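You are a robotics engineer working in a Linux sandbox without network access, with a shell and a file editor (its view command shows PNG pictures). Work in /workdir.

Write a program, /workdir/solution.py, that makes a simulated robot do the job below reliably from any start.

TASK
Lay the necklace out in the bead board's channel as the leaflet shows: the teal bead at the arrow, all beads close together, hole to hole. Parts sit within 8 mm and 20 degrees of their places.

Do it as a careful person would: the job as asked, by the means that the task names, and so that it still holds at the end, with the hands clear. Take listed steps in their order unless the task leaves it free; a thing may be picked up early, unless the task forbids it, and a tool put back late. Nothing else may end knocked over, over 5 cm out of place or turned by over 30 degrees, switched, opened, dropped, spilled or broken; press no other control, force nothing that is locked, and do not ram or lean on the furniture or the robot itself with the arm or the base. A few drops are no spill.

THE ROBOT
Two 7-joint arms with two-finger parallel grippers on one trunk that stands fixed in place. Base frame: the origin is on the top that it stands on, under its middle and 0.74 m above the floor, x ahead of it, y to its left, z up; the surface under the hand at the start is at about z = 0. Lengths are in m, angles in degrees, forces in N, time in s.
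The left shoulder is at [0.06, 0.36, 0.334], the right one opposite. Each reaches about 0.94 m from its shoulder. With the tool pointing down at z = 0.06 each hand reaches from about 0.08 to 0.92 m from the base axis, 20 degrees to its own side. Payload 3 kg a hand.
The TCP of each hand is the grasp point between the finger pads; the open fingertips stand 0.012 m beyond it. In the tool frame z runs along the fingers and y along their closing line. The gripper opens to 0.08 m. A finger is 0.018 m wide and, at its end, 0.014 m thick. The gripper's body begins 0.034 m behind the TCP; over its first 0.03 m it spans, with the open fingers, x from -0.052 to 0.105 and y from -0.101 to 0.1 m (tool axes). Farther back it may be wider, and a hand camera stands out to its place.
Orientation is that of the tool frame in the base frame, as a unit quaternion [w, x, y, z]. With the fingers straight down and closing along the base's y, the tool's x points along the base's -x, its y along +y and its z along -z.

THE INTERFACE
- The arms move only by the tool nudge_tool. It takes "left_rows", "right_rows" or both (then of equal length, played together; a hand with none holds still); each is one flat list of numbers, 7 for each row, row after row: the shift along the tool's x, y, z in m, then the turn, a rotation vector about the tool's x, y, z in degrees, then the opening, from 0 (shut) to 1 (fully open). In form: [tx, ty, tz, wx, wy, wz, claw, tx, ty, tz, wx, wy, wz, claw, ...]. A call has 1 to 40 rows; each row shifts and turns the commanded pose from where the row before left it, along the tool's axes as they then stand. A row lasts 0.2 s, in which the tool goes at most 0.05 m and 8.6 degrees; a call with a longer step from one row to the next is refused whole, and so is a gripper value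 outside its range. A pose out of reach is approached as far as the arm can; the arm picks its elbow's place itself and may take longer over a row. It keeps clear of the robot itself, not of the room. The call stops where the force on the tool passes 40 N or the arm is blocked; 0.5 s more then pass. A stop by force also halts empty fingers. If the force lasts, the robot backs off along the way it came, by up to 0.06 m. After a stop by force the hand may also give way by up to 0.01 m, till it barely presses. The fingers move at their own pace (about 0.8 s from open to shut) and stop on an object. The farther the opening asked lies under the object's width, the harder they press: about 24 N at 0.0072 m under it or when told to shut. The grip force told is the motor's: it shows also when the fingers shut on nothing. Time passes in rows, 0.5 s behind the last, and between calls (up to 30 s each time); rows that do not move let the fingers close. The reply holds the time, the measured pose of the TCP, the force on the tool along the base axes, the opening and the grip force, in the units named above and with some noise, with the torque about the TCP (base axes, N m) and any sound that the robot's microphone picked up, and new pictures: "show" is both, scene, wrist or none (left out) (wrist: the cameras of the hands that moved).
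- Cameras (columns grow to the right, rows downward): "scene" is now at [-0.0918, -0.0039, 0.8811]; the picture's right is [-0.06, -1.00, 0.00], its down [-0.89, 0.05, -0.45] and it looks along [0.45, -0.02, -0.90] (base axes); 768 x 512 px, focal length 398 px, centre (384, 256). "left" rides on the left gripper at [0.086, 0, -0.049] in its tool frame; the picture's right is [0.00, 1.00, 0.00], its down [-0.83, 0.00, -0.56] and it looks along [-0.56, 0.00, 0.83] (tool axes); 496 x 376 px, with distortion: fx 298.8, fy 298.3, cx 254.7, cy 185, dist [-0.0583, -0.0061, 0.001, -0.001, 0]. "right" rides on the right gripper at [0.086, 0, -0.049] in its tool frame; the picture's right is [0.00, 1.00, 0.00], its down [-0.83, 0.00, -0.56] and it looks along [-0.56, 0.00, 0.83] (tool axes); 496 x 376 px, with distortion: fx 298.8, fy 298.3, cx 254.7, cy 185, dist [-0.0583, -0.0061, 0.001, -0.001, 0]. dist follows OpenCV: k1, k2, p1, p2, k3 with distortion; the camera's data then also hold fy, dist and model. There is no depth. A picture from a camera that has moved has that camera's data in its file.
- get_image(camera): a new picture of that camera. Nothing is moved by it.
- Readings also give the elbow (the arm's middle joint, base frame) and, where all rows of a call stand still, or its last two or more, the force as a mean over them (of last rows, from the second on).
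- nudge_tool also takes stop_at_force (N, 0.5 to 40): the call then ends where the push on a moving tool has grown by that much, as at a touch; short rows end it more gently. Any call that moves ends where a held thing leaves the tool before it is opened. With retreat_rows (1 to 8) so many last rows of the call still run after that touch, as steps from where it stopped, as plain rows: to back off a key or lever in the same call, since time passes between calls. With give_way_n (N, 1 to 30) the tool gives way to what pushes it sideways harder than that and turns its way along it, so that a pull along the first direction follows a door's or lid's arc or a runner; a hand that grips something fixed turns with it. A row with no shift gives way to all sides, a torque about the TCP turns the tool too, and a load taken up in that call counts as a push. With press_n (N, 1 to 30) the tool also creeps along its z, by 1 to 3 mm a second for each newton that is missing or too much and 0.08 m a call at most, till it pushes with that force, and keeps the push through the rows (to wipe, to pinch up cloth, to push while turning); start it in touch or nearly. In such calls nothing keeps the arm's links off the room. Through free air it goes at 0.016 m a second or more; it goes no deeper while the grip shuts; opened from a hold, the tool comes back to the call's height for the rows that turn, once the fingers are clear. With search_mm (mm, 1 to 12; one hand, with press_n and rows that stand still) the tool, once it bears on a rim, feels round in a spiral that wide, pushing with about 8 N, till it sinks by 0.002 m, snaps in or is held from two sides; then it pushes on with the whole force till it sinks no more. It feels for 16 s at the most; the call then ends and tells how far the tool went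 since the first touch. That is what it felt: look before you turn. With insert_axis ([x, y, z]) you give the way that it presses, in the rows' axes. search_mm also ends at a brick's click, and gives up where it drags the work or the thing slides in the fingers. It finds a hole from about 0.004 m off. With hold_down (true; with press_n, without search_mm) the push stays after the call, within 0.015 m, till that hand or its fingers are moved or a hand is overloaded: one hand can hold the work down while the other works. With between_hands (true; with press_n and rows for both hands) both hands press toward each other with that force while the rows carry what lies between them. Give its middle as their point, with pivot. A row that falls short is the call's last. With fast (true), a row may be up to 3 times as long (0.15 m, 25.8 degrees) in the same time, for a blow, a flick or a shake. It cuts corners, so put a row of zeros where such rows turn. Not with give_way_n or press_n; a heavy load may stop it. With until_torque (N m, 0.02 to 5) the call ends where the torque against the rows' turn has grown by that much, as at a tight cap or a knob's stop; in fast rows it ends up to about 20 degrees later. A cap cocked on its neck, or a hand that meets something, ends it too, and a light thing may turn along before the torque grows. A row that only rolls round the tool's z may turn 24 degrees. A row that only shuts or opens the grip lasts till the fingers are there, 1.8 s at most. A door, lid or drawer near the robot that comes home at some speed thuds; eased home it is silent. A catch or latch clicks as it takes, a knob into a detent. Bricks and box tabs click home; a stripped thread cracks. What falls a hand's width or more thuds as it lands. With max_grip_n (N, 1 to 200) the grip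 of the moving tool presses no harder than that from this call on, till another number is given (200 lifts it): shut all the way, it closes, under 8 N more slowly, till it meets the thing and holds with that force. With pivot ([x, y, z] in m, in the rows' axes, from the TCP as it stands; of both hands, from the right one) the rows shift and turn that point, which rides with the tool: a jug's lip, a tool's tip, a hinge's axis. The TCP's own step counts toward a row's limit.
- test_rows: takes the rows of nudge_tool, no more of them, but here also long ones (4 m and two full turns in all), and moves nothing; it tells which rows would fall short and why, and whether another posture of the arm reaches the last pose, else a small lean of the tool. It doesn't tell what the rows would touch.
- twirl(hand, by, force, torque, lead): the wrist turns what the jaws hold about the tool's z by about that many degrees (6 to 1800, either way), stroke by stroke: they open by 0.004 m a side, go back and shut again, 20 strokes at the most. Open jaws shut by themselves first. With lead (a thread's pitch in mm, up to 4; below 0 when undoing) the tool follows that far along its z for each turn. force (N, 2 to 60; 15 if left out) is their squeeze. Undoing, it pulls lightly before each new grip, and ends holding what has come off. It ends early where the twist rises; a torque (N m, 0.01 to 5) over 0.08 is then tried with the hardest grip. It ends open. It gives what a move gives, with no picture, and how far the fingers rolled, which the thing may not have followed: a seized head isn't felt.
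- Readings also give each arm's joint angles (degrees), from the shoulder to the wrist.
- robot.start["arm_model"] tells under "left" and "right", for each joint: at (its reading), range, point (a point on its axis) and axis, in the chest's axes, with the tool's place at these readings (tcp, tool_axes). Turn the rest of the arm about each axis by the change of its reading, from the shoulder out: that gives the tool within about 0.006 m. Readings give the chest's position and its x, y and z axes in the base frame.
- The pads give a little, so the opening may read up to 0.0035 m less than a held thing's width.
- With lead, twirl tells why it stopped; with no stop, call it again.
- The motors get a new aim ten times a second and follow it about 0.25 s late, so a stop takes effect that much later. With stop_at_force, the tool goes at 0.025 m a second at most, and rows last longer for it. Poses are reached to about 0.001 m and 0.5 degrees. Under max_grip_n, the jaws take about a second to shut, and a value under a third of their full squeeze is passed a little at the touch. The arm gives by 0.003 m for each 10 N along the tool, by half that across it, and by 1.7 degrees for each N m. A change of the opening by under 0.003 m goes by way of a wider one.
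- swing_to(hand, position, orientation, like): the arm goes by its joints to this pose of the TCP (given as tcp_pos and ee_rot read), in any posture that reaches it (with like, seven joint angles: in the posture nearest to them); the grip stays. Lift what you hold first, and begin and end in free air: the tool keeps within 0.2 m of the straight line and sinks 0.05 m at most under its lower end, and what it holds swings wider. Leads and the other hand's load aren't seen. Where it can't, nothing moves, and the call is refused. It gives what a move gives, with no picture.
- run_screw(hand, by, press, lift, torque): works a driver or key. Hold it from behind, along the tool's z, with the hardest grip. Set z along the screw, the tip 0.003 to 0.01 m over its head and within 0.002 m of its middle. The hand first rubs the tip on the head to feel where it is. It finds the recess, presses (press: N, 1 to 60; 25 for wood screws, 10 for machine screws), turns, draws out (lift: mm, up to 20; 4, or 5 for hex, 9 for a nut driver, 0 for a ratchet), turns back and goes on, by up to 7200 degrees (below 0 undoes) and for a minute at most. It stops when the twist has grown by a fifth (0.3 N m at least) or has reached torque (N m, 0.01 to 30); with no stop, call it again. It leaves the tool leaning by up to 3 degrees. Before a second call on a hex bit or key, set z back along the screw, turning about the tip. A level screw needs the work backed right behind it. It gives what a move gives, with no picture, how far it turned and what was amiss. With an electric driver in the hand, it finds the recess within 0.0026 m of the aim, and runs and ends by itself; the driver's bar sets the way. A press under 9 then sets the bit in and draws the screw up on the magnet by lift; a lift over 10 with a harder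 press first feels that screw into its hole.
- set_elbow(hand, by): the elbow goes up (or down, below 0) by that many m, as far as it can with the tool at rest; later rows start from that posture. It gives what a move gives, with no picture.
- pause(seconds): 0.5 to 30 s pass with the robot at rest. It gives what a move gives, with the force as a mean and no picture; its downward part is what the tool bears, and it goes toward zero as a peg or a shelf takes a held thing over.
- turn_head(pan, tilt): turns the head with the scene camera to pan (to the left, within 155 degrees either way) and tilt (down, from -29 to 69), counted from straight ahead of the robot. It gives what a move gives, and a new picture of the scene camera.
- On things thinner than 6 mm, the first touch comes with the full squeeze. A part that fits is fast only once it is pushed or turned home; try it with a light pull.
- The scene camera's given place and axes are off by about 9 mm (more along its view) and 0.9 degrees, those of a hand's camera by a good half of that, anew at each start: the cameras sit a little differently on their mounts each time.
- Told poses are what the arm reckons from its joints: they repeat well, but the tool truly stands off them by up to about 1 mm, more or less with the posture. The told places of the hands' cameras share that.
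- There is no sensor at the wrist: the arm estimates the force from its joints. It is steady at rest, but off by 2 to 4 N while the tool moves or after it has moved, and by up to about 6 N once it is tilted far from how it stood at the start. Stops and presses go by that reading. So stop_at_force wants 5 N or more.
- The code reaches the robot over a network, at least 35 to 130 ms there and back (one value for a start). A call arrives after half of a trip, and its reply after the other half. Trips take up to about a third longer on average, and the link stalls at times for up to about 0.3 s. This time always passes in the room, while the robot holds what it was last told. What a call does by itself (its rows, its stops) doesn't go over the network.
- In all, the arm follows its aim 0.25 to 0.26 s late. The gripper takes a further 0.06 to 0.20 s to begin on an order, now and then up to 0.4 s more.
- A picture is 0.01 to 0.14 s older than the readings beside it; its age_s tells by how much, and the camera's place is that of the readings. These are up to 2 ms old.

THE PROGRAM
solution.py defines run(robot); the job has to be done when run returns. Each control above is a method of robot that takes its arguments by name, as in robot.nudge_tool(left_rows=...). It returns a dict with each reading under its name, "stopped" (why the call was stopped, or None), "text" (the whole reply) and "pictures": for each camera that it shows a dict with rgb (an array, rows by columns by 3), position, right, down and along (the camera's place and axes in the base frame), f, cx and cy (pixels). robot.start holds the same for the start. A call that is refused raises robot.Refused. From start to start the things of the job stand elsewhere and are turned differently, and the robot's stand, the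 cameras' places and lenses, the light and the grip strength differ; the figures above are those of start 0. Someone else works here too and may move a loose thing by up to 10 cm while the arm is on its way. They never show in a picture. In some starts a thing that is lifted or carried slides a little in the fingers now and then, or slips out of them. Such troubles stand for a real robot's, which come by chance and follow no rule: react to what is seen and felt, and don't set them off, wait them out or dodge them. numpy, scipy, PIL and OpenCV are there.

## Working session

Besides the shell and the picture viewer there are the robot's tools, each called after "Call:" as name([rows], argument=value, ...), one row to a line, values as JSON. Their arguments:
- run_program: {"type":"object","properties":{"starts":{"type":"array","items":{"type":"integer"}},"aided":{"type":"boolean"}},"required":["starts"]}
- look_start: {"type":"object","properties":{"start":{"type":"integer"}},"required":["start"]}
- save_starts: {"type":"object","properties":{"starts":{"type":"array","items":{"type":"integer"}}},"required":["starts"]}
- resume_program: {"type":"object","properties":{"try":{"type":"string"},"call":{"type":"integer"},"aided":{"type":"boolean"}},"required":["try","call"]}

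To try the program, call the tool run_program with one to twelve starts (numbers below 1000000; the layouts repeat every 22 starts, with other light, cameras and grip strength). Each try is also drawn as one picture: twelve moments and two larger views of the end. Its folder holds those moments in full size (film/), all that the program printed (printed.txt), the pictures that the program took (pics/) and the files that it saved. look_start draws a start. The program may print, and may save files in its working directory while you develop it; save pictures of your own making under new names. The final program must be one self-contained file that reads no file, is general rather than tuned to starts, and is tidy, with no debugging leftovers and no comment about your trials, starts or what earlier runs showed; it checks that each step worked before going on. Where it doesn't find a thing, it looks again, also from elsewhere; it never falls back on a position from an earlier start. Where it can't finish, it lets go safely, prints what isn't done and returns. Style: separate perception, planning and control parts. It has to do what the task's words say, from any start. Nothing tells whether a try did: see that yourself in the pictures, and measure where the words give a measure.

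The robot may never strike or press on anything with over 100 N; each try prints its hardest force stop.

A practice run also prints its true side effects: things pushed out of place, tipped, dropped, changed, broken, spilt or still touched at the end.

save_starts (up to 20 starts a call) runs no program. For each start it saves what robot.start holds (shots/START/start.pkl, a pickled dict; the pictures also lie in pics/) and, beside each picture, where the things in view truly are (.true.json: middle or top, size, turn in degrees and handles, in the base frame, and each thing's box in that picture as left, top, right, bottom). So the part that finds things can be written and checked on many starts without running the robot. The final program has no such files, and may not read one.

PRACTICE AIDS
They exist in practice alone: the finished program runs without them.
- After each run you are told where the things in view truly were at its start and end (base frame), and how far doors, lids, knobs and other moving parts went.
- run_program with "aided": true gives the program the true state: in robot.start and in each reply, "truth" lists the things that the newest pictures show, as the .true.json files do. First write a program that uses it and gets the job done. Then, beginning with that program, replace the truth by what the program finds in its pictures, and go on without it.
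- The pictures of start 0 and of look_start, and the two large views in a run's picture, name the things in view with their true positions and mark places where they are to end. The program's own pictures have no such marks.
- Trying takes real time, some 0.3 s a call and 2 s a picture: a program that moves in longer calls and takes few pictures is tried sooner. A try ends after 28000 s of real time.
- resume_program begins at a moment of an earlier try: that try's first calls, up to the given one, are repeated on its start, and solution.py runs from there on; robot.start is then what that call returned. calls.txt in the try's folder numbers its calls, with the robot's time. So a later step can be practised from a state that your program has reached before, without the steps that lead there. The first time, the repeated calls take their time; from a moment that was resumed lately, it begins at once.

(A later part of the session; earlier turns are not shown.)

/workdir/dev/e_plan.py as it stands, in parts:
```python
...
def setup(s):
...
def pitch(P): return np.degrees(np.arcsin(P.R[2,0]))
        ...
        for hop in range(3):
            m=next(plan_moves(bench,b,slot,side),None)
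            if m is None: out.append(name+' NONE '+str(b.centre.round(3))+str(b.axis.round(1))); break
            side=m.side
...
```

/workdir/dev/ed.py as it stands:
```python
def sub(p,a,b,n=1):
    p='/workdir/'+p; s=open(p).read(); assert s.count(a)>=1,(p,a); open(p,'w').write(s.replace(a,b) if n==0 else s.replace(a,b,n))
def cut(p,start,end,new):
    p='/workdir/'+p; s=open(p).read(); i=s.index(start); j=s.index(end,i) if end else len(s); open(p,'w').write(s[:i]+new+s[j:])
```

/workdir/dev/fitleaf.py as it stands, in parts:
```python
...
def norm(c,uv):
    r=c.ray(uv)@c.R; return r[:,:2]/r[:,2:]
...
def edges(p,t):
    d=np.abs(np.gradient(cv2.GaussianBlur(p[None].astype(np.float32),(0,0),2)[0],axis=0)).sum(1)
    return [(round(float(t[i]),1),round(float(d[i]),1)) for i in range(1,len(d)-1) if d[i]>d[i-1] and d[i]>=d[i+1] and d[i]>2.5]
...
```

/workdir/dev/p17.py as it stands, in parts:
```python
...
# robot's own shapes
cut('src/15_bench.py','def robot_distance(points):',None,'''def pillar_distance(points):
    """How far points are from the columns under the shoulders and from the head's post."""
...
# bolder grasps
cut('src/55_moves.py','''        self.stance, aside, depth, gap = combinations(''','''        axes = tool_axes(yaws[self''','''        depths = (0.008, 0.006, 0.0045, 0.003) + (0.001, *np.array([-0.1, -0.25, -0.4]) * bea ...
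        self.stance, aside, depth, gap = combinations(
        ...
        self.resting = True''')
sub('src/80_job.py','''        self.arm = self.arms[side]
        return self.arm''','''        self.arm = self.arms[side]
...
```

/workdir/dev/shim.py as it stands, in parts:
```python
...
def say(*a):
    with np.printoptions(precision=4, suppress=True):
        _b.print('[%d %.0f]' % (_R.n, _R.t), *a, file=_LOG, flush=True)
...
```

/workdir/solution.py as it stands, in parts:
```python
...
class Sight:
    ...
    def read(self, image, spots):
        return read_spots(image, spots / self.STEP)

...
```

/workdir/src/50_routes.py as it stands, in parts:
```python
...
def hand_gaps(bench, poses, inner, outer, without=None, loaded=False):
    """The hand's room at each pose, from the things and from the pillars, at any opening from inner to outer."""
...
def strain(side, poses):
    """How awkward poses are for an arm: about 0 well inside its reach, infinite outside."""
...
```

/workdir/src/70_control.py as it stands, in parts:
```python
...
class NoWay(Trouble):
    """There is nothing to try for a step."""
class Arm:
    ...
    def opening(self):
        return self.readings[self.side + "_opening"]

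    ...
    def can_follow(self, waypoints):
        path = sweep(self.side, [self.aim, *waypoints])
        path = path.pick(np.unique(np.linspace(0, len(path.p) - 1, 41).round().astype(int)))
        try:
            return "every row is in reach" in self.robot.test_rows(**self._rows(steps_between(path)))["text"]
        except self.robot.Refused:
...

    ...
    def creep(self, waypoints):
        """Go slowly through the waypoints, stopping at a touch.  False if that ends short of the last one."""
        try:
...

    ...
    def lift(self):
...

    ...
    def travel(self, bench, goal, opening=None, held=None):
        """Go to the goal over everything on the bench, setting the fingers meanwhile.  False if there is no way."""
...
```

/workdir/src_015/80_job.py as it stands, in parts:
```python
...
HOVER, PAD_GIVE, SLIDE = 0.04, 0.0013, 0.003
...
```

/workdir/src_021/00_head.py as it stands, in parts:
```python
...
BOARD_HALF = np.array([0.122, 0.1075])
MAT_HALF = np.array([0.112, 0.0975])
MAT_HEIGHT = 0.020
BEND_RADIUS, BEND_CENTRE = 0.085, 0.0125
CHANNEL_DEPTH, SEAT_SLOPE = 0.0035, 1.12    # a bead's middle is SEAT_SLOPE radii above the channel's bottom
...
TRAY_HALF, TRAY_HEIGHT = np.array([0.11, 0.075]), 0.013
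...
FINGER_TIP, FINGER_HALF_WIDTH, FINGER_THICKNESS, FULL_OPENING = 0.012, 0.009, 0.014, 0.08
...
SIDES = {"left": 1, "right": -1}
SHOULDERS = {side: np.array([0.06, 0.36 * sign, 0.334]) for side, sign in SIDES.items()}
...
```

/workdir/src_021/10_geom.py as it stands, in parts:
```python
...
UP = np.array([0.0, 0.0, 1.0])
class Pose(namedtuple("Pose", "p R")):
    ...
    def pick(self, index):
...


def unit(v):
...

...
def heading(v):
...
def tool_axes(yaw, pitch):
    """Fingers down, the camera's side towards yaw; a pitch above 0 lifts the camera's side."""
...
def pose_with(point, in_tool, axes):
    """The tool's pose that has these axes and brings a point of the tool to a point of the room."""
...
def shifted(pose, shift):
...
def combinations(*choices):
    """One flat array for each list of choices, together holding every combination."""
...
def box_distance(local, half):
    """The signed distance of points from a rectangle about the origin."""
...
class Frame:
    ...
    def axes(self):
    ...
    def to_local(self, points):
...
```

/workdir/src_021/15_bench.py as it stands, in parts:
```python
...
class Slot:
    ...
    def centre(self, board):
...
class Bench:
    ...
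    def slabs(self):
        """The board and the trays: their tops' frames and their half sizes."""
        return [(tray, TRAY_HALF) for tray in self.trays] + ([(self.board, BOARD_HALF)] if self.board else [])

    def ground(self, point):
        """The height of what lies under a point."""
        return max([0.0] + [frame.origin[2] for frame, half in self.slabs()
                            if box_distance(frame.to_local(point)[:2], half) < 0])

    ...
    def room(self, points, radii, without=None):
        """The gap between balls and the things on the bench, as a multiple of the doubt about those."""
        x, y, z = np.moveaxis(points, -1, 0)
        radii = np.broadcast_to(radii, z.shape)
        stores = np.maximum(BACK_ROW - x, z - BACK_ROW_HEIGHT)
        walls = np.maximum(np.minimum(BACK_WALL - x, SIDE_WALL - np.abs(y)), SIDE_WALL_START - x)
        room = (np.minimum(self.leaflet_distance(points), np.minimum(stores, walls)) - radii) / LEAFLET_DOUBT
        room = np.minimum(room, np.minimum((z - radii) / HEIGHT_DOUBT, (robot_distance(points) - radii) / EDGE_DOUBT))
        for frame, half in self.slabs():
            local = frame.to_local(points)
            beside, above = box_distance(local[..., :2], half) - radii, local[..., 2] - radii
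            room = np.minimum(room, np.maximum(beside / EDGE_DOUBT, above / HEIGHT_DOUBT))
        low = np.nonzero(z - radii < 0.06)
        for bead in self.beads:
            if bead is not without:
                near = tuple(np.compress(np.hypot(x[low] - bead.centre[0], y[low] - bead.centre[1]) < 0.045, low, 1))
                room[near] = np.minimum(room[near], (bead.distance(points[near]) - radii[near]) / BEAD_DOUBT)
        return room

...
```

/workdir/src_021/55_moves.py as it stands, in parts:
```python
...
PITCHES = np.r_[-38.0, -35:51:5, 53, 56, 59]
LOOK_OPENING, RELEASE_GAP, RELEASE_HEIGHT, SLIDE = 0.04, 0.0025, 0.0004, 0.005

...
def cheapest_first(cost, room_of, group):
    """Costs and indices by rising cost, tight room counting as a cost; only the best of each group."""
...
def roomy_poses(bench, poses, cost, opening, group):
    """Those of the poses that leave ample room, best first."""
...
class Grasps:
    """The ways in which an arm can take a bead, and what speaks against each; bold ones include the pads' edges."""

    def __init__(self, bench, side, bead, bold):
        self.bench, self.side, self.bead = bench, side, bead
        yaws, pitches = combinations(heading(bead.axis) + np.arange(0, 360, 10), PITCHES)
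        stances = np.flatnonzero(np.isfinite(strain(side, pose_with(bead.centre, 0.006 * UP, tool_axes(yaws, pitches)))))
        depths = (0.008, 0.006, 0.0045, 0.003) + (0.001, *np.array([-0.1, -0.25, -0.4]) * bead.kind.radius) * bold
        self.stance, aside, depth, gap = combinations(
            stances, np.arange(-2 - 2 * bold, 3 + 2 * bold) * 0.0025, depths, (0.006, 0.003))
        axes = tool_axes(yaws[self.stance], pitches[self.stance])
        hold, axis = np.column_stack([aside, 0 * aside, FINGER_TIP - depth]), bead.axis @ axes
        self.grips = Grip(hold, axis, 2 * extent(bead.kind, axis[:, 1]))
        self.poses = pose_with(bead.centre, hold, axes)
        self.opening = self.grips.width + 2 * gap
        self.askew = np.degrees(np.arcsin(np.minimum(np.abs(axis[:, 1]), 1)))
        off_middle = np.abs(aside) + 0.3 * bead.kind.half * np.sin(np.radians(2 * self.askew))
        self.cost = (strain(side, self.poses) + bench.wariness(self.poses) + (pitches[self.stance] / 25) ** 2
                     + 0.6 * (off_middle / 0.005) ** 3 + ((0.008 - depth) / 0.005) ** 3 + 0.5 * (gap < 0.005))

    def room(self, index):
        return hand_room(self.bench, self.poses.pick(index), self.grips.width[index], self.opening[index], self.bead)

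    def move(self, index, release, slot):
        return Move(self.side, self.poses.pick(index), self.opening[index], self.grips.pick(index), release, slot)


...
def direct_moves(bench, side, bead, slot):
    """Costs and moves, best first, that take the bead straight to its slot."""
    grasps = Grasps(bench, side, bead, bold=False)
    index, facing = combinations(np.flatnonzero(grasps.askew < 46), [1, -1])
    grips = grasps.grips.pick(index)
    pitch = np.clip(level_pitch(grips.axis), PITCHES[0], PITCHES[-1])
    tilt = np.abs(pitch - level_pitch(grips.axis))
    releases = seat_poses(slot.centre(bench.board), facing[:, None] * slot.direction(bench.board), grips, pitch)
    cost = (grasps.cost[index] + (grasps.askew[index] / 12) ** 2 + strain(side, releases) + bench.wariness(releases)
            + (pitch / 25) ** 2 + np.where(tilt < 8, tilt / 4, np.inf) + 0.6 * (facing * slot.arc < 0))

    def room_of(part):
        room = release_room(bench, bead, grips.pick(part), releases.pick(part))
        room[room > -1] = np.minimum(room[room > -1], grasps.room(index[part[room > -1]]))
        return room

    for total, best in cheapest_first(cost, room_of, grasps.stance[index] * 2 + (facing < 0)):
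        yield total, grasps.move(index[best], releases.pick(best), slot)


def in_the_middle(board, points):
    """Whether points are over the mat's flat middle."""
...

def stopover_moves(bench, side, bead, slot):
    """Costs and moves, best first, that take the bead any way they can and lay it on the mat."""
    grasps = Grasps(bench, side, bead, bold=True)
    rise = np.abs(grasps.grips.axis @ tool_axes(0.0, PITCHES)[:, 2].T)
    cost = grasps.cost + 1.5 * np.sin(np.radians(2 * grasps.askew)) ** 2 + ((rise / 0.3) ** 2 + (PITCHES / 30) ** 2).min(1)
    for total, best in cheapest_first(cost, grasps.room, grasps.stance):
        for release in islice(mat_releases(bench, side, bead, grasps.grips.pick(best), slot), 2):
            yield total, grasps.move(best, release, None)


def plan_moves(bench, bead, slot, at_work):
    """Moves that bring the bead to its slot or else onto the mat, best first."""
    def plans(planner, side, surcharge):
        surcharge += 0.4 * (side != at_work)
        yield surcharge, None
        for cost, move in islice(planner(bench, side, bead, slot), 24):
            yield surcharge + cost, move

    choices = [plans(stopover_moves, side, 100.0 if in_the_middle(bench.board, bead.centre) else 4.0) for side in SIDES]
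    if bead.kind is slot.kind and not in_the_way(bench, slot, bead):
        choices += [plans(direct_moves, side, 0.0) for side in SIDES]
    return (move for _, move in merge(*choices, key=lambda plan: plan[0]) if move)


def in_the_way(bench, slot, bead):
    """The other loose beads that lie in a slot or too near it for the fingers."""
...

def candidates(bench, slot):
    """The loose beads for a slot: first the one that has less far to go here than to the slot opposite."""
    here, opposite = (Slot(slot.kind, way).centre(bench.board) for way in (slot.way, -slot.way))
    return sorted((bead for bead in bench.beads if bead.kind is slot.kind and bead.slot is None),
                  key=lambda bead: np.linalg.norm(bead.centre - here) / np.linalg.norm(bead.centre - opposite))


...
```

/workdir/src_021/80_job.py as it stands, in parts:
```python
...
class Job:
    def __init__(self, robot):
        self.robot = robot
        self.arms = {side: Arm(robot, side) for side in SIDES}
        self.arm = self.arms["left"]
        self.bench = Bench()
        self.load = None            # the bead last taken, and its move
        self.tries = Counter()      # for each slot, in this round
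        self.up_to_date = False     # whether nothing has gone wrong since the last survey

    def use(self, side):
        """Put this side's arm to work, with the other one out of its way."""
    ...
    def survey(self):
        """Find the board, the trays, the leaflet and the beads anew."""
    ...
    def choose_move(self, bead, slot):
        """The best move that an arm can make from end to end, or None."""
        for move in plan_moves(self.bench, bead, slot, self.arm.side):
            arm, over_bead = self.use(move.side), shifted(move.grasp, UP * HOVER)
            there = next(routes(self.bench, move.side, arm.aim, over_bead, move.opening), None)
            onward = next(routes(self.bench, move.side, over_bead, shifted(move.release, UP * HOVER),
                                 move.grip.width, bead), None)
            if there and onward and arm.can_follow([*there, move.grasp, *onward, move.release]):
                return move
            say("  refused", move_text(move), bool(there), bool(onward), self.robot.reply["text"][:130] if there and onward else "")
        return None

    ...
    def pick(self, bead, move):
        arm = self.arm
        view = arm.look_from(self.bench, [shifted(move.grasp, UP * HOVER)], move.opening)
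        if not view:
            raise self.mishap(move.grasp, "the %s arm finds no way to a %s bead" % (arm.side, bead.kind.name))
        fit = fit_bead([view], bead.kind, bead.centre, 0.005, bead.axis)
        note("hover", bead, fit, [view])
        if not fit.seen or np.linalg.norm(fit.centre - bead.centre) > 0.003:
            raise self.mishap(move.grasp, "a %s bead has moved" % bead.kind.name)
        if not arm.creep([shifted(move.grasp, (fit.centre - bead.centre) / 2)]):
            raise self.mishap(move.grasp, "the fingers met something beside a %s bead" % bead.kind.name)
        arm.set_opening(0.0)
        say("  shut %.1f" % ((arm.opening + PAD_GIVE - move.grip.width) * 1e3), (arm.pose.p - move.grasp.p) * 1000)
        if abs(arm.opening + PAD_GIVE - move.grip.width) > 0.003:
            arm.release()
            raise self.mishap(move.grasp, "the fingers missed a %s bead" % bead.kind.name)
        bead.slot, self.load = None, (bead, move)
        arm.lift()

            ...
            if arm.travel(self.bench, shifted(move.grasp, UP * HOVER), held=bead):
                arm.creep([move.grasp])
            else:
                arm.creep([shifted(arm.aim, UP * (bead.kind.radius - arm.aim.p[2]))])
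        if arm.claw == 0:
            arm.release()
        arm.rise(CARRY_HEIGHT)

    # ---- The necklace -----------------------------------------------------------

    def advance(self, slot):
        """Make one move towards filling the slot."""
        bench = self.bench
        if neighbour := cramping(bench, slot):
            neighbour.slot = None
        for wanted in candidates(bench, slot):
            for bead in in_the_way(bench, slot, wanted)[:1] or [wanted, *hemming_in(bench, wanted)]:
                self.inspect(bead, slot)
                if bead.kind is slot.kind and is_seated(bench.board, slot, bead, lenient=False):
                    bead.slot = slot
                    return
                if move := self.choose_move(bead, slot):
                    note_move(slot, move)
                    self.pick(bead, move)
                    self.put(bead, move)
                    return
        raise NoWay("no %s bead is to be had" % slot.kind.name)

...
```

```bash
cd /workdir; cat > dev/p19.py <<'EOF'
from ed import *
sub('src/00_head.py','MAT_HEIGHT = 0.020\n','MAT_HEIGHT, BOARD_RIDGE = 0.020, 0.001\n')
sub('src/15_bench.py','''        """The board and the trays: their tops' frames and their half sizes."""
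        return [(tray, TRAY_HALF) for tray in self.trays] + ([(self.board, BOARD_HALF)] if self.board else [])
''','''        """The board and the trays: their tops' frames, their half sizes and how much stands out of their tops."""
        return [(tray, TRAY_HALF, 0.0) for tray in self.trays] + [(self.board, BOARD_HALF, BOARD_RIDGE)] * bool(self.board)
''')
sub('src/15_bench.py','for frame, half in self.slabs()\n','for frame, half, _ in self.slabs()\n')
sub('src/15_bench.py','for frame, half in self.slabs():','for frame, half, ridge in self.slabs():')
sub('src/15_bench.py','local[..., 2] - radii\n','local[..., 2] - ridge - radii\n')

sub('src/55_moves.py','''    """The ways in which an arm can take a bead, and what speaks against each; bold ones include the pads' edges."""

    def __init__(self, bench, side, bead, bold):
''','''    """The ways in which an arm can take a bead, and what speaks against each.

    A depth is how far the fingertips go past the bead's middle; an aside is how far that is off the pads' middle.
    """

    def __init__(self, bench, side, bead, depths, asides):
''')
cut('src/55_moves.py','        depths = (0.008','        axes = tool_axes(yaws[self.stance]','''        self.stance, aside, depth, gap = combinations(stances, asides, depths, (0.006, 0.003))
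''')
sub('src/55_moves.py','Grasps(bench, side, bead, bold=False)','Grasps(bench, side, bead, FIRM_DEPTHS, np.linspace(-0.005, 0.005, 5))')
sub('src/55_moves.py','''def stopover_moves(bench, side, bead, slot):
    """Costs and moves, best first, that take the bead any way they can and lay it on the mat."""
    grasps = Grasps(bench, side, bead, bold=True)
''','''def stopover_moves(bench, side, bead, slot, daring):
    """Costs and moves, best first, that lay the bead on the mat; daring ones may only just nip it."""
    depths = [*FIRM_DEPTHS, 0.001, -0.001] + [-0.25 * bead.kind.radius, -0.4 * bead.kind.radius] * daring
    grasps = Grasps(bench, side, bead, depths, np.linspace(-0.01, 0.01, 9))
''')
sub('src/55_moves.py','LOOK_OPENING, RELEASE_GAP','FIRM_DEPTHS = (0.008, 0.006, 0.0045, 0.003)\nLOOK_OPENING, RELEASE_GAP')
cut('src/55_moves.py','def plan_moves(','    return (move for _, move in merge','''def plan_moves(bench, bead, slot, at_work, daring):
    """Moves that bring the bead to its slot or else onto the mat, best first."""
    def charged(moves, side, surcharge):
        surcharge += 0.4 * (side != at_work)
        yield surcharge, None
        for cost, move in islice(moves, 24):
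            yield surcharge + cost, move

    detour = 100.0 if in_the_middle(bench.board, bead.centre) else 4.0
    choices = [charged(stopover_moves(bench, side, bead, slot, daring), side, detour) for side in SIDES]
    if bead.kind is slot.kind and not in_the_way(bench, slot, bead):
        choices += [charged(direct_moves(bench, side, bead, slot), side, 0.0) for side in SIDES]
''')
sub('src/55_moves.py','def candidates(bench, slot):','''def shoves(bench, tray, bead):
    """The arms and their first and last poses that push a tray a little away from a bead which it hems in."""
    local = tray.to_local(bead.centre)[:2]
    index = np.argmax(np.abs(local) - TRAY_HALF)
    away, sideways = -np.sign(local[index]) * tray.axes[:, index], tray.axes[:, 1 - index]
    middle, half = tray.origin * [1, 1, 0.3], TRAY_HALF[index]
    front = middle + away * (half + SHOVE) + sideways * np.linspace(-1, 1, 15)[:, None] * TRAY_HALF[1 - index]
    if 0 < box_distance(local, TRAY_HALF) < 0.12 and bench.room(front, 0.002).min() > 1:
        aside, yaw = combinations((0.0, -0.02, 0.02), heading(away) + np.array([0, 180]))
        tips = middle - away * (half + FINGER_HALF_WIDTH + 0.008) + sideways * aside[:, None]
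        poses = pose_with(tips, FINGER_TIP * UP, tool_axes(yaw, 0.0))
        for side in sorted(SIDES, key=lambda side: strain(side, poses).min()):
            for pose in roomy_poses(bench, poses, strain(side, poses) + np.abs(aside) / 0.02, FULL_OPENING, yaw):
                yield side, pose, shifted(pose, away * (SHOVE + 0.008))


def candidates(bench, slot):''')
sub('src/55_moves.py','RELEASE_HEIGHT, SLIDE = 0.04, 0.0025, 0.0004, 0.005','RELEASE_HEIGHT, SLIDE, SHOVE = 0.04, 0.0025, 0.0004, 0.005, 0.025')

sub('src/80_job.py','plan_moves(self.bench, bead, slot, self.arm.side):','plan_moves(self.bench, bead, slot, self.arm.side, daring=self.tries[slot] >= 4):')
sub('src/80_job.py','''        self.tries = Counter()      # for each slot, in this round
''','''        self.tries = Counter()      # for each slot, in this round
        self.shoved = []            # where trays have been pushed; each may be pushed once
''')
sub('src/80_job.py','''    # ---- The necklace ---''','''    def make_room(self, bead):
        """Push a tray that hems a bead in a little aside.  False if there is none to push."""
        for tray in self.bench.trays:
            if all(np.linalg.norm(tray.origin - place) > 0.12 for place in self.shoved):
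                for side, first, last in shoves(self.bench, tray, bead):
                    arm = self.use(side)
                    if arm.travel(self.bench, shifted(first, UP * HOVER), FULL_OPENING) and arm.can_follow([first, last]):
                        self.shoved.append(tray.origin)
                        say("SHOVE", side, first.p, last.p)
                        arm.creep([first, last, first])
                        arm.lift()
                        self.survey()
                        return True
        return False

    # ---- The necklace ---''')
sub('src/80_job.py','''        raise NoWay("no %s bead is to be had" % slot.kind.name)''','''        if not any(self.make_room(bead) for bead in candidates(bench, slot)):
            raise NoWay("no %s bead is to be had" % slot.kind.name)''')
sub('dev/e_plan.py','''            m=next(plan_moves(bench,b,slot,side),None)
''','''            m=next(plan_moves(bench,b,slot,side,False),None)
            if m is None:
                for tray in bench.trays:
                    sh=next(shoves(bench,tray,b),None)
                    if sh:
                        d=unit(sh[2].p-sh[1].p)*SHOVE; out.append('SHOVE %s %s'%(sh[0],d.round(3)))
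                        for o in bench.beads:
                            if box_distance(tray.to_local(o.centre)[:2],TRAY_HALF)<0: o.centre=o.centre+d; true[o]=(true[o][0]+d,true[o][1])
                        tray.origin=tray.origin+d
                        m=next(plan_moves(bench,b,slot,side,False),None); break
            if m is None:
                out.append('DARING'); m=next(plan_moves(bench,b,slot,side,True),None)
''')
EOF
cd dev && python p19.py && (python e_plan.py 0 14 9 1 2 3 4 5 6 7 8 > /tmp/a.txt & python e_plan.py 10 11 12 13 15 16 17 18 19 20 21 > /tmp/b.txt; wait; cat /tmp/a.txt /tmp/b.txt)
```

```text
0 gold r g15 r15 k0 a-5 d3; red* l g-10 r0 k90 a0 d8; blue* r g5 r5 k0 a0 d8; orange* r g-20 r-15 k30 a3 d6; purple* r g-20 r-15 k10 a0 d4; purple r g-25 r-25 k0 a5 d3; black l g-5 r-5 k10 a2 d3; pink* r g0 r0 k50 a-5 d6 16
14 SHOVE left [0.025 0.    0.   ]; red* r g56 r10 k70 a-3 d-1; blue r g-15 r-15 k0 a0 d4; orange* r g-25 r15 k0 a3 d6; green l g-5 r-5 k10 a-2 d3; purple* r g-5 r0 k90 a0 d6; pink* r g0 r0 k90 a3 d6 21
9 red* l g-35 r-20 k40 a-8 d-1; blue* r g5 r5 k90 a-3 d6; orange* r g0 r0 k80 a-3 d8; orange* l g0 r0 k70 a-5 d8; purple* r g35 r-15 k0 a-3 d4; purple* r g0 r5 k90 a0 d6 19
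1 red l g-20 r-20 k0 a0 d4; orange* l g-5 r5 k80 a0 d6; green* l g5 r5 k90 a0 d6; purple* l g-5 r5 k90 a3 d3 6
2 gold* r g0 r0 k80 a0 d8; red* l g-15 r-5 k60 a0 d8; white* l g0 r0 k90 a3 d8; orange* r g-10 r0 k90 a0 d6; green* l g-10 r0 k90 a0 d6; purple* l g-15 r0 k80 a3 d6; black* l g0 r0 k70 a3 d4; pink* l g0 r0 k80 a0 d6 25
3 blue* l g35 r-30 k0 a0 d6; orange* r g-10 r0 k90 a0 d8; pink* l g0 r0 k90 a0 d6 9
4 blue* r g15 r0 k90 a3 d6; orange r g-15 r-15 k0 a0 d3; green* l g-20 r-15 k0 a-3 d3; green l g-5 r-5 k10 a0 d4; purple* r g-15 r0 k90 a-3 d4; black* l g0 r0 k80 a-5 d6 14
5 teal r g-20 r-20 k10 a0 d6; gold* r g35 r-20 k0 a-3 d4; red* r g0 r0 k90 a0 d6; blue* r g-30 r25 k0 a3 d6; orange* r g0 r0 k90 a0 d8; green* l g0 r0 k60 a0 d6; purple r g5 r5 k20 a-2 d3 18
6 red* l g0 r0 k90 a0 d8; white* l g30 r-15 k0 a-3 d6; blue* r g5 r0 k90 a0 d8; green l g0 r0 k10 a0 d4; purple* r g-5 r0 k90 a0 d6; pink* r g-10 r-5 k50 a0 d4 15
7 teal r g-5 r-5 k10 a0 d8; red* l g-15 r10 k90 a0 d8; white* l g0 r0 k90 a0 d8; blue* l g-30 r25 k0 a3 d6; orange* r g-30 r15 k0 a3 d6; orange r g-20 r-20 k0 a2 d3; green* l g0 r0 k90 a0 d8; purple* l g40 r10 k90 a-3 d4 14
8 teal l g20 r20 k0 a0 d6; gold l g15 r15 k10 a-2 d3; blue* r g0 r0 k0 a0 d6; blue l g20 r20 k10 a-2 d4; orange l g10 r10 k10 a-2 d4; orange* r g-5 r0 k70 a0 d6; orange r g-15 r-15 k30 a-5 d3; green* l g-25 r5 k90 a-3 d3; green* l g15 r5 k90 a0 d6; green r g-15 r-15 k10 a0 d3; purple r g0 r0 k10 a-5 d3; black* l g0 r0 k0 a0 d6 12
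10 red* r g53 r10 k80 a-3 d4; blue r g-20 r-20 k0 a-2 d3; orange r g-15 r-15 k0 a0 d3; green l g-20 r-20 k0 a2 d3; green* l g-25 r-20 k20 a0 d4; purple* r g15 r5 k90 a0 d1; purple r g-5 r-5 k10 a-2 d3; pink* r g-15 r-10 k10 a0 d4; pink* l g0 r0 k80 a0 d6 14
11 red* l g-25 r40 k0 a0 d6; white* l g0 r0 k90 a0 d8; orange* l g-20 r-15 k20 a0 d4; green l g-15 r-15 k0 a2 d3; purple* l g45 r5 k80 a-3 d4 11
12 blue* r g5 r5 k90 a0 d8; orange r g15 r15 k10 a-2 d3; orange* r g0 r0 k60 a0 d8; green l g-20 r-20 k0 a2 d3; green l g-5 r-5 k10 a0 d4; purple* r g-25 r-20 k0 a0 d3; purple r g25 r25 k0 a-5 d3 9
13 teal* r g0 r0 k90 a0 d8; gold* r g0 r0 k50 a0 d8; red* r g0 r0 k90 a0 d6; red* l g-10 r10 k90 a0 d8; blue l g0 r0 k10 a-2 d6; orange l g30 r30 k0 a-5 d3; green* l g-10 r5 k80 a0 d6; purple* l g35 r10 k90 a-8 d3 9
15 gold* r g0 r0 k60 a3 d6; red* l g-20 r0 k90 a0 d4; red r g-10 r-10 k10 a-2 d6; blue* r g20 r5 k70 a3 d6; orange r g0 r0 k10 a-2 d4; green* l g-5 r0 k90 a0 d4; purple* l g0 r0 k90 a0 d3; purple* r g-25 r0 k80 a-3 d3 14
16 red r g40 r40 k0 a-2 d4; purple* r g-10 r0 k80 a0 d6; pink* r g-5 r0 k70 a0 d6; pink* r g0 r0 k90 a0 d6 10
17 red* r g-25 r50 k0 a-3 d4; orange l g-15 r-15 k0 a0 d3; purple* l g45 r5 k90 a-8 d1; black* r g-20 r10 k0 a5 d6; pink l g0 r0 k10 a-5 d3 15
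18 orange* r g-10 r0 k90 a0 d6; green l g-10 r-10 k10 a-2 d3; purple r g15 r15 k0 a-2 d3; purple* l g53 r40 k10 a-5 d3; pink* l g-5 r-5 k20 a0 d4 9
19 red l g-25 r-25 k10 a-2 d3; orange* r g-10 r0 k90 a0 d6; orange* l g0 r0 k90 a0 d8; purple* r g20 r0 k90 a0 d4; purple* r g-25 r-20 k10 a0 d3 11
20 red* r g35 r-38 k0 a0 d6; blue r g-20 r-20 k0 a0 d3; orange* r g-25 r15 k0 a3 d6; orange* l g0 r0 k90 a-5 d8; green* r g53 r35 k40 a-5 d4; black l g-20 r-20 k0 a5 d3; pink* r g-20 r5 k90 a-3 d3 19
21 gold* r g0 r0 k80 a5 d8; red l g-30 r-30 k10 a-2 d3; white* l g30 r-15 k0 a-3 d6; blue r g-10 r-10 k10 a0 d4; orange r g-5 r-5 k10 a0 d4; purple* l g-25 r0 k90 a3 d4; purple* r g-30 r-20 k10 a0 d3; black* l g-5 r0 k90 a0 d6; pink l g0 r0 k10 a-2 d3 18
```

```bash
cd /workdir/dev; cat > e_14.py <<'EOF'
from e_plan import *
bench,true=setup(14)
b=min((b for b in bench.beads if b.kind.name=='red'),key=lambda b:b.centre[1]); b.centre,b.axis=true[b]
print(b.centre,b.axis,heading(b.axis),heading(b.centre-SHOULDERS['right']))
tray=min(bench.trays,key=lambda t:t.origin[1]); print(tray)
o0=tray.origin.copy(); B=[o for o in bench.beads if box_distance(tray.to_local(o.centre)[:2],TRAY_HALF)<0]; c0=[o.centre.copy() for o in B]
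for sh in (0.025,0.035,0.2):
    tray.origin=o0+[sh,0,0]
    for o,c in zip(B,c0): o.centre=c+[sh,0,0]
    for side in SIDES:
        g=Grasps(bench,side,b,[*FIRM_DEPTHS,.001,-.001],np.linspace(-.01,.01,9))
        for n,(c,i) in enumerate(islice(cheapest_first(g.cost,g.room,g.stance),6)):
            P=g.poses.pick([i]); G=g.grips.pick(i)
            print(sh,side,round(c,1),'pitch %.0f yaw %.0f k%.0f a%.1f d%.1f'%(pitch(g.poses.pick(i)),heading(P.R[0,:,0]),g.askew[i],G.hold[0]*1e3,(FINGER_TIP-G.hold[2])*1e3),hand_gaps(bench,P,G.width,g.opening[i],b).round(1),strain(side,P).round(2))
EOF
python e_14.py
```

```text
[ 0.17260279 -0.34738536  0.012     ] [-0.2923717  -0.95630476  0.        ] -107.0 6.392069380040575
Frame(origin=array([ 0.32 , -0.284,  0.013]), yaw=90.0)
0.025 left 12.7 pitch 53 yaw -167 k60 a0.0 d-1.0 [[1.  1.1]] [0.75]
0.025 left 12.8 pitch 56 yaw -167 k60 a-2.5 d-1.0 [[1.5 3.9]] [0.79]
0.025 left 13.0 pitch 56 yaw -177 k70 a-2.5 d-1.0 [[1.4 5.5]] [1.18]
0.025 left 13.3 pitch 53 yaw -177 k70 a0.0 d-1.0 [[0.9 2.2]] [1.04]
0.025 left 14.0 pitch 53 yaw -157 k50 a2.5 d-1.0 [[1.8 1. ]] [0.98]
0.025 left 25.0 pitch 59 yaw -167 k60 a-7.5 d-1.0 [[ 2.7 -0.2]] [0.82]
0.025 right 12.7 pitch 56 yaw -177 k70 a-2.5 d-1.0 [[1.4 5.5]] [0.82]
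0.025 right 12.8 pitch 56 yaw -167 k60 a-2.5 d-1.0 [[1.5 3.9]] [0.83]
0.025 right 17.1 pitch 59 yaw -177 k70 a-7.5 d-1.0 [[2.7 1.4]] [0.61]
0.025 right 24.8 pitch 59 yaw -167 k60 a-7.5 d-1.0 [[ 2.7 -0.2]] [0.62]
0.035 left 11.4 pitch 53 yaw -177 k70 a0.0 d-1.0 [[5.9 2.2]] [1.04]
0.035 left 11.9 pitch 53 yaw -167 k60 a2.5 d-1.0 [[1.9 4.2]] [0.76]
0.035 left 12.5 pitch 56 yaw -167 k60 a-2.5 d-1.0 [[2.2 3.9]] [0.79]
0.035 left 12.6 pitch 56 yaw -177 k70 a-2.5 d-1.0 [[2.2 5.5]] [1.18]
0.035 left 14.0 pitch 53 yaw -157 k50 a2.5 d-1.0 [[1.9 1. ]] [0.98]
0.035 left 25.0 pitch 59 yaw -167 k60 a-7.5 d-1.0 [[ 3.1 -0.2]] [0.82]
0.035 right 12.2 pitch 56 yaw -177 k70 a-2.5 d-1.0 [[2.2 5.5]] [0.82]
0.035 right 12.5 pitch 56 yaw -167 k60 a-2.5 d-1.0 [[2.2 3.9]] [0.83]
0.035 right 17.1 pitch 59 yaw -177 k70 a-7.5 d-1.0 [[3.1 1.4]] [0.61]
0.035 right 24.8 pitch 59 yaw -167 k60 a-7.5 d-1.0 [[ 3.1 -0.2]] [0.62]
0.2 left 5.5 pitch -35 yaw 3 k70 a-2.5 d1.0 [[3.7 2.9]] [0.27]
0.2 left 5.9 pitch -35 yaw 13 k60 a-2.5 d1.0 [[3.7 1.6]] [0.12]
0.2 left 8.7 pitch -35 yaw -7 k80 a-5.0 d1.0 [[0.8 2.8]] [0.64]
0.2 left 10.9 pitch -35 yaw 23 k50 a-5.0 d-1.0 [[4.1 1.8]] [0.05]
0.2 left 11.4 pitch 53 yaw -177 k70 a0.0 d-1.0 [[5.9 2.2]] [1.04]
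0.2 left 11.9 pitch 53 yaw -167 k60 a2.5 d-1.0 [[1.9 4.2]] [0.76]
0.2 right 12.2 pitch 56 yaw -177 k70 a-2.5 d-1.0 [[2.2 5.5]] [0.82]
0.2 right 12.5 pitch 56 yaw -167 k60 a-2.5 d-1.0 [[2.2 3.9]] [0.83]
0.2 right 17.1 pitch 59 yaw -177 k70 a-7.5 d-1.0 [[3.1 1.4]] [0.61]
0.2 right 24.8 pitch 59 yaw -167 k60 a-7.5 d-1.0 [[ 3.1 -0.2]] [0.62]
```

```bash
cd /workdir; sed -n 35,40p runs/021_start58/log.txt; grep -h "shut" runs/02*/log.txt runs/016*/log.txt | awk '{print $4}' | sort -n | awk '{a[NR]=$1} END{print NR; for(i=1;i<=12;i++) printf "%s ",a[i]; print ""; for(i=NR-5;i<=NR;i++) printf "%s ",a[i]}'; echo; grep -h -A3 "MOVE.* d-\?[01] \|MOVE.* d-[0-9] " runs/02*/log.txt runs/01[6-9]*/log.txt | cut -c1-150
```

```text
[148 192] MOVE the red bead on the right VIA MAT l g-30 r-5 k70 a-8 d-5 [ 0.1872 -0.3466  0.0223]
[151 201]   hover red l n1 sc 0.83 m 0.30 d(0.2 0.3 0.0) da 3 el 1 | err(-0.5 0.3 -0.5) yaw -0
[153 205]   shut -26.3 [0.3488 0.4582 0.4211]
[156 208] TROUBLE Trouble('the fingers missed a red bead')
[184 239] survey 19 3 [ 0.2684 -0.0125  0.02  ] -93.11536038652947 Frame(origin=array([0.488, 0.   , 0.   ]), yaw=-2.0) 2
[189 253]   inspect red l n1 sc 0.72 m 0.06 d(-1.2 -0.8 0.0) el 0 | err(-0.5 -0.5 -0.4) yaw 1
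283
-26.3 -2.1 -1.6 -1.5 -1.5 -1.2 -1.2 -0.9 -0.8 -0.7 -0.6 -0.6 
0.7 0.7 0.7 0.7 0.9 1.1 
[348 478] MOVE the teal bead VIA MAT r g45 r35 k0 a-10 d-4 [ 0.1527 -0.0492  0.0451]
[351 482]   hover gold r n1 sc 0.68 m 0.11 d(-0.3 -0.4 0.0) da 3 el 2 | err(-0.0 0.4 -0.3) yaw 4
[353 486]   shut -2.1 [-0.5793 -0.8566  0.1078]
[358 490]   board [-0.6596  0.0213  0.    ] -0.22
--
[148 192] MOVE the red bead on the right VIA MAT l g-30 r-5 k70 a-8 d-5 [ 0.1872 -0.3466  0.0223]
[151 201]   hover red l n1 sc 0.83 m 0.30 d(0.2 0.3 0.0) da 3 el 1 | err(-0.5 0.3 -0.5) yaw -0
[153 205]   shut -26.3 [0.3488 0.4582 0.4211]
[156 208] TROUBLE Trouble('the fingers missed a red bead')
--
[658 960] MOVE the black bead on the left VIA MAT l g0 r0 k0 a0 d1 [ 0.2695 -0.1868  0.0274]
[661 964]   hover black l n1 sc 0.76 m 0.28 d(0.0 0.3 0.0) da 1 el 0
[663 968]   shut -0.4 [ 0.2767  0.5468 -0.5458]
[668 974]   board [0.0941 0.1097 0.    ] 0.12
--
[146 171] MOVE the red bead on the right VIA MAT l g-35 r-20 k40 a-8 d-1 [ 0.142  -0.2626  0.0184]
[149 179]   hover red l n1 sc 0.91 m 0.27 d(0.0 -0.2 0.2) da 1 el 1 | err(-0.1 -0.3 0.1) yaw -0
[151 183]   shut -1.2 [ 0.5833 -0.1657 -0.0034]
[156 189]   board [ 0.3538 -0.6012  0.    ] -0.01
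--
[643 828] MOVE the pink bead on the right VIA MAT r g5 r5 k87 a0 d1 [ 0.4121 -0.3884  0.0274]
[646 832]   hover pink r n1 sc 0.67 m 0.19 d(0.2 0.4 0.0) da 5 el 6 | err(0.4 0.2 -0.6) yaw 4
[648 836]   shut -0.3 [ 0.5739 -0.2862 -0.07  ]
[653 842]   board [ 0.834  -0.6128  0.    ] 0.14
--
[142 180] MOVE the red bead on the right VIA MAT r g56 r40 k30 a-5 d1 [ 0.1358 -0.2651  0.0223]
[145 184]   hover red r n1 sc 0.71 m 0.18 d(-0.6 -0.4 0.0) da 3 el 4 | err(0.3 -0.5 0.0) yaw -0
[147 189]   shut -0.3 [-0.0492  0.0356  3.694 ]
[148 190] TROUBLE Trouble('the right arm fell short')
--
[533 830] MOVE the purple bead on the right VIA MAT l g35 r10 k88 a-5 d1 [0.2528 0.4609 0.0293]
[536 834]   hover purple l n1 sc 0.71 m 0.05 d(0.4 -0.7 0.0) da 7 el 8 | err(-0.0 0.3 -0.6) yaw 2
[538 838]   shut 0.1 [ 0.0388 -1.06   -0.5179]
[542 846]   board [-0.0375  0.202   0.    ] -0.08
```

```bash
cd /workdir/dev; cat > p20.py <<'EOF'
from ed import *
sub('src/80_job.py','move.grip.width) > 0.003:','move.grip.width) > (0.003 if move.slot else 0.005):')
EOF
python p20.py; cd ..; cat src/*.py dev/shim.py > solution.py; python -c "import ast;ast.parse(open('solution.py').read())"
```

```text
(no output)
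```

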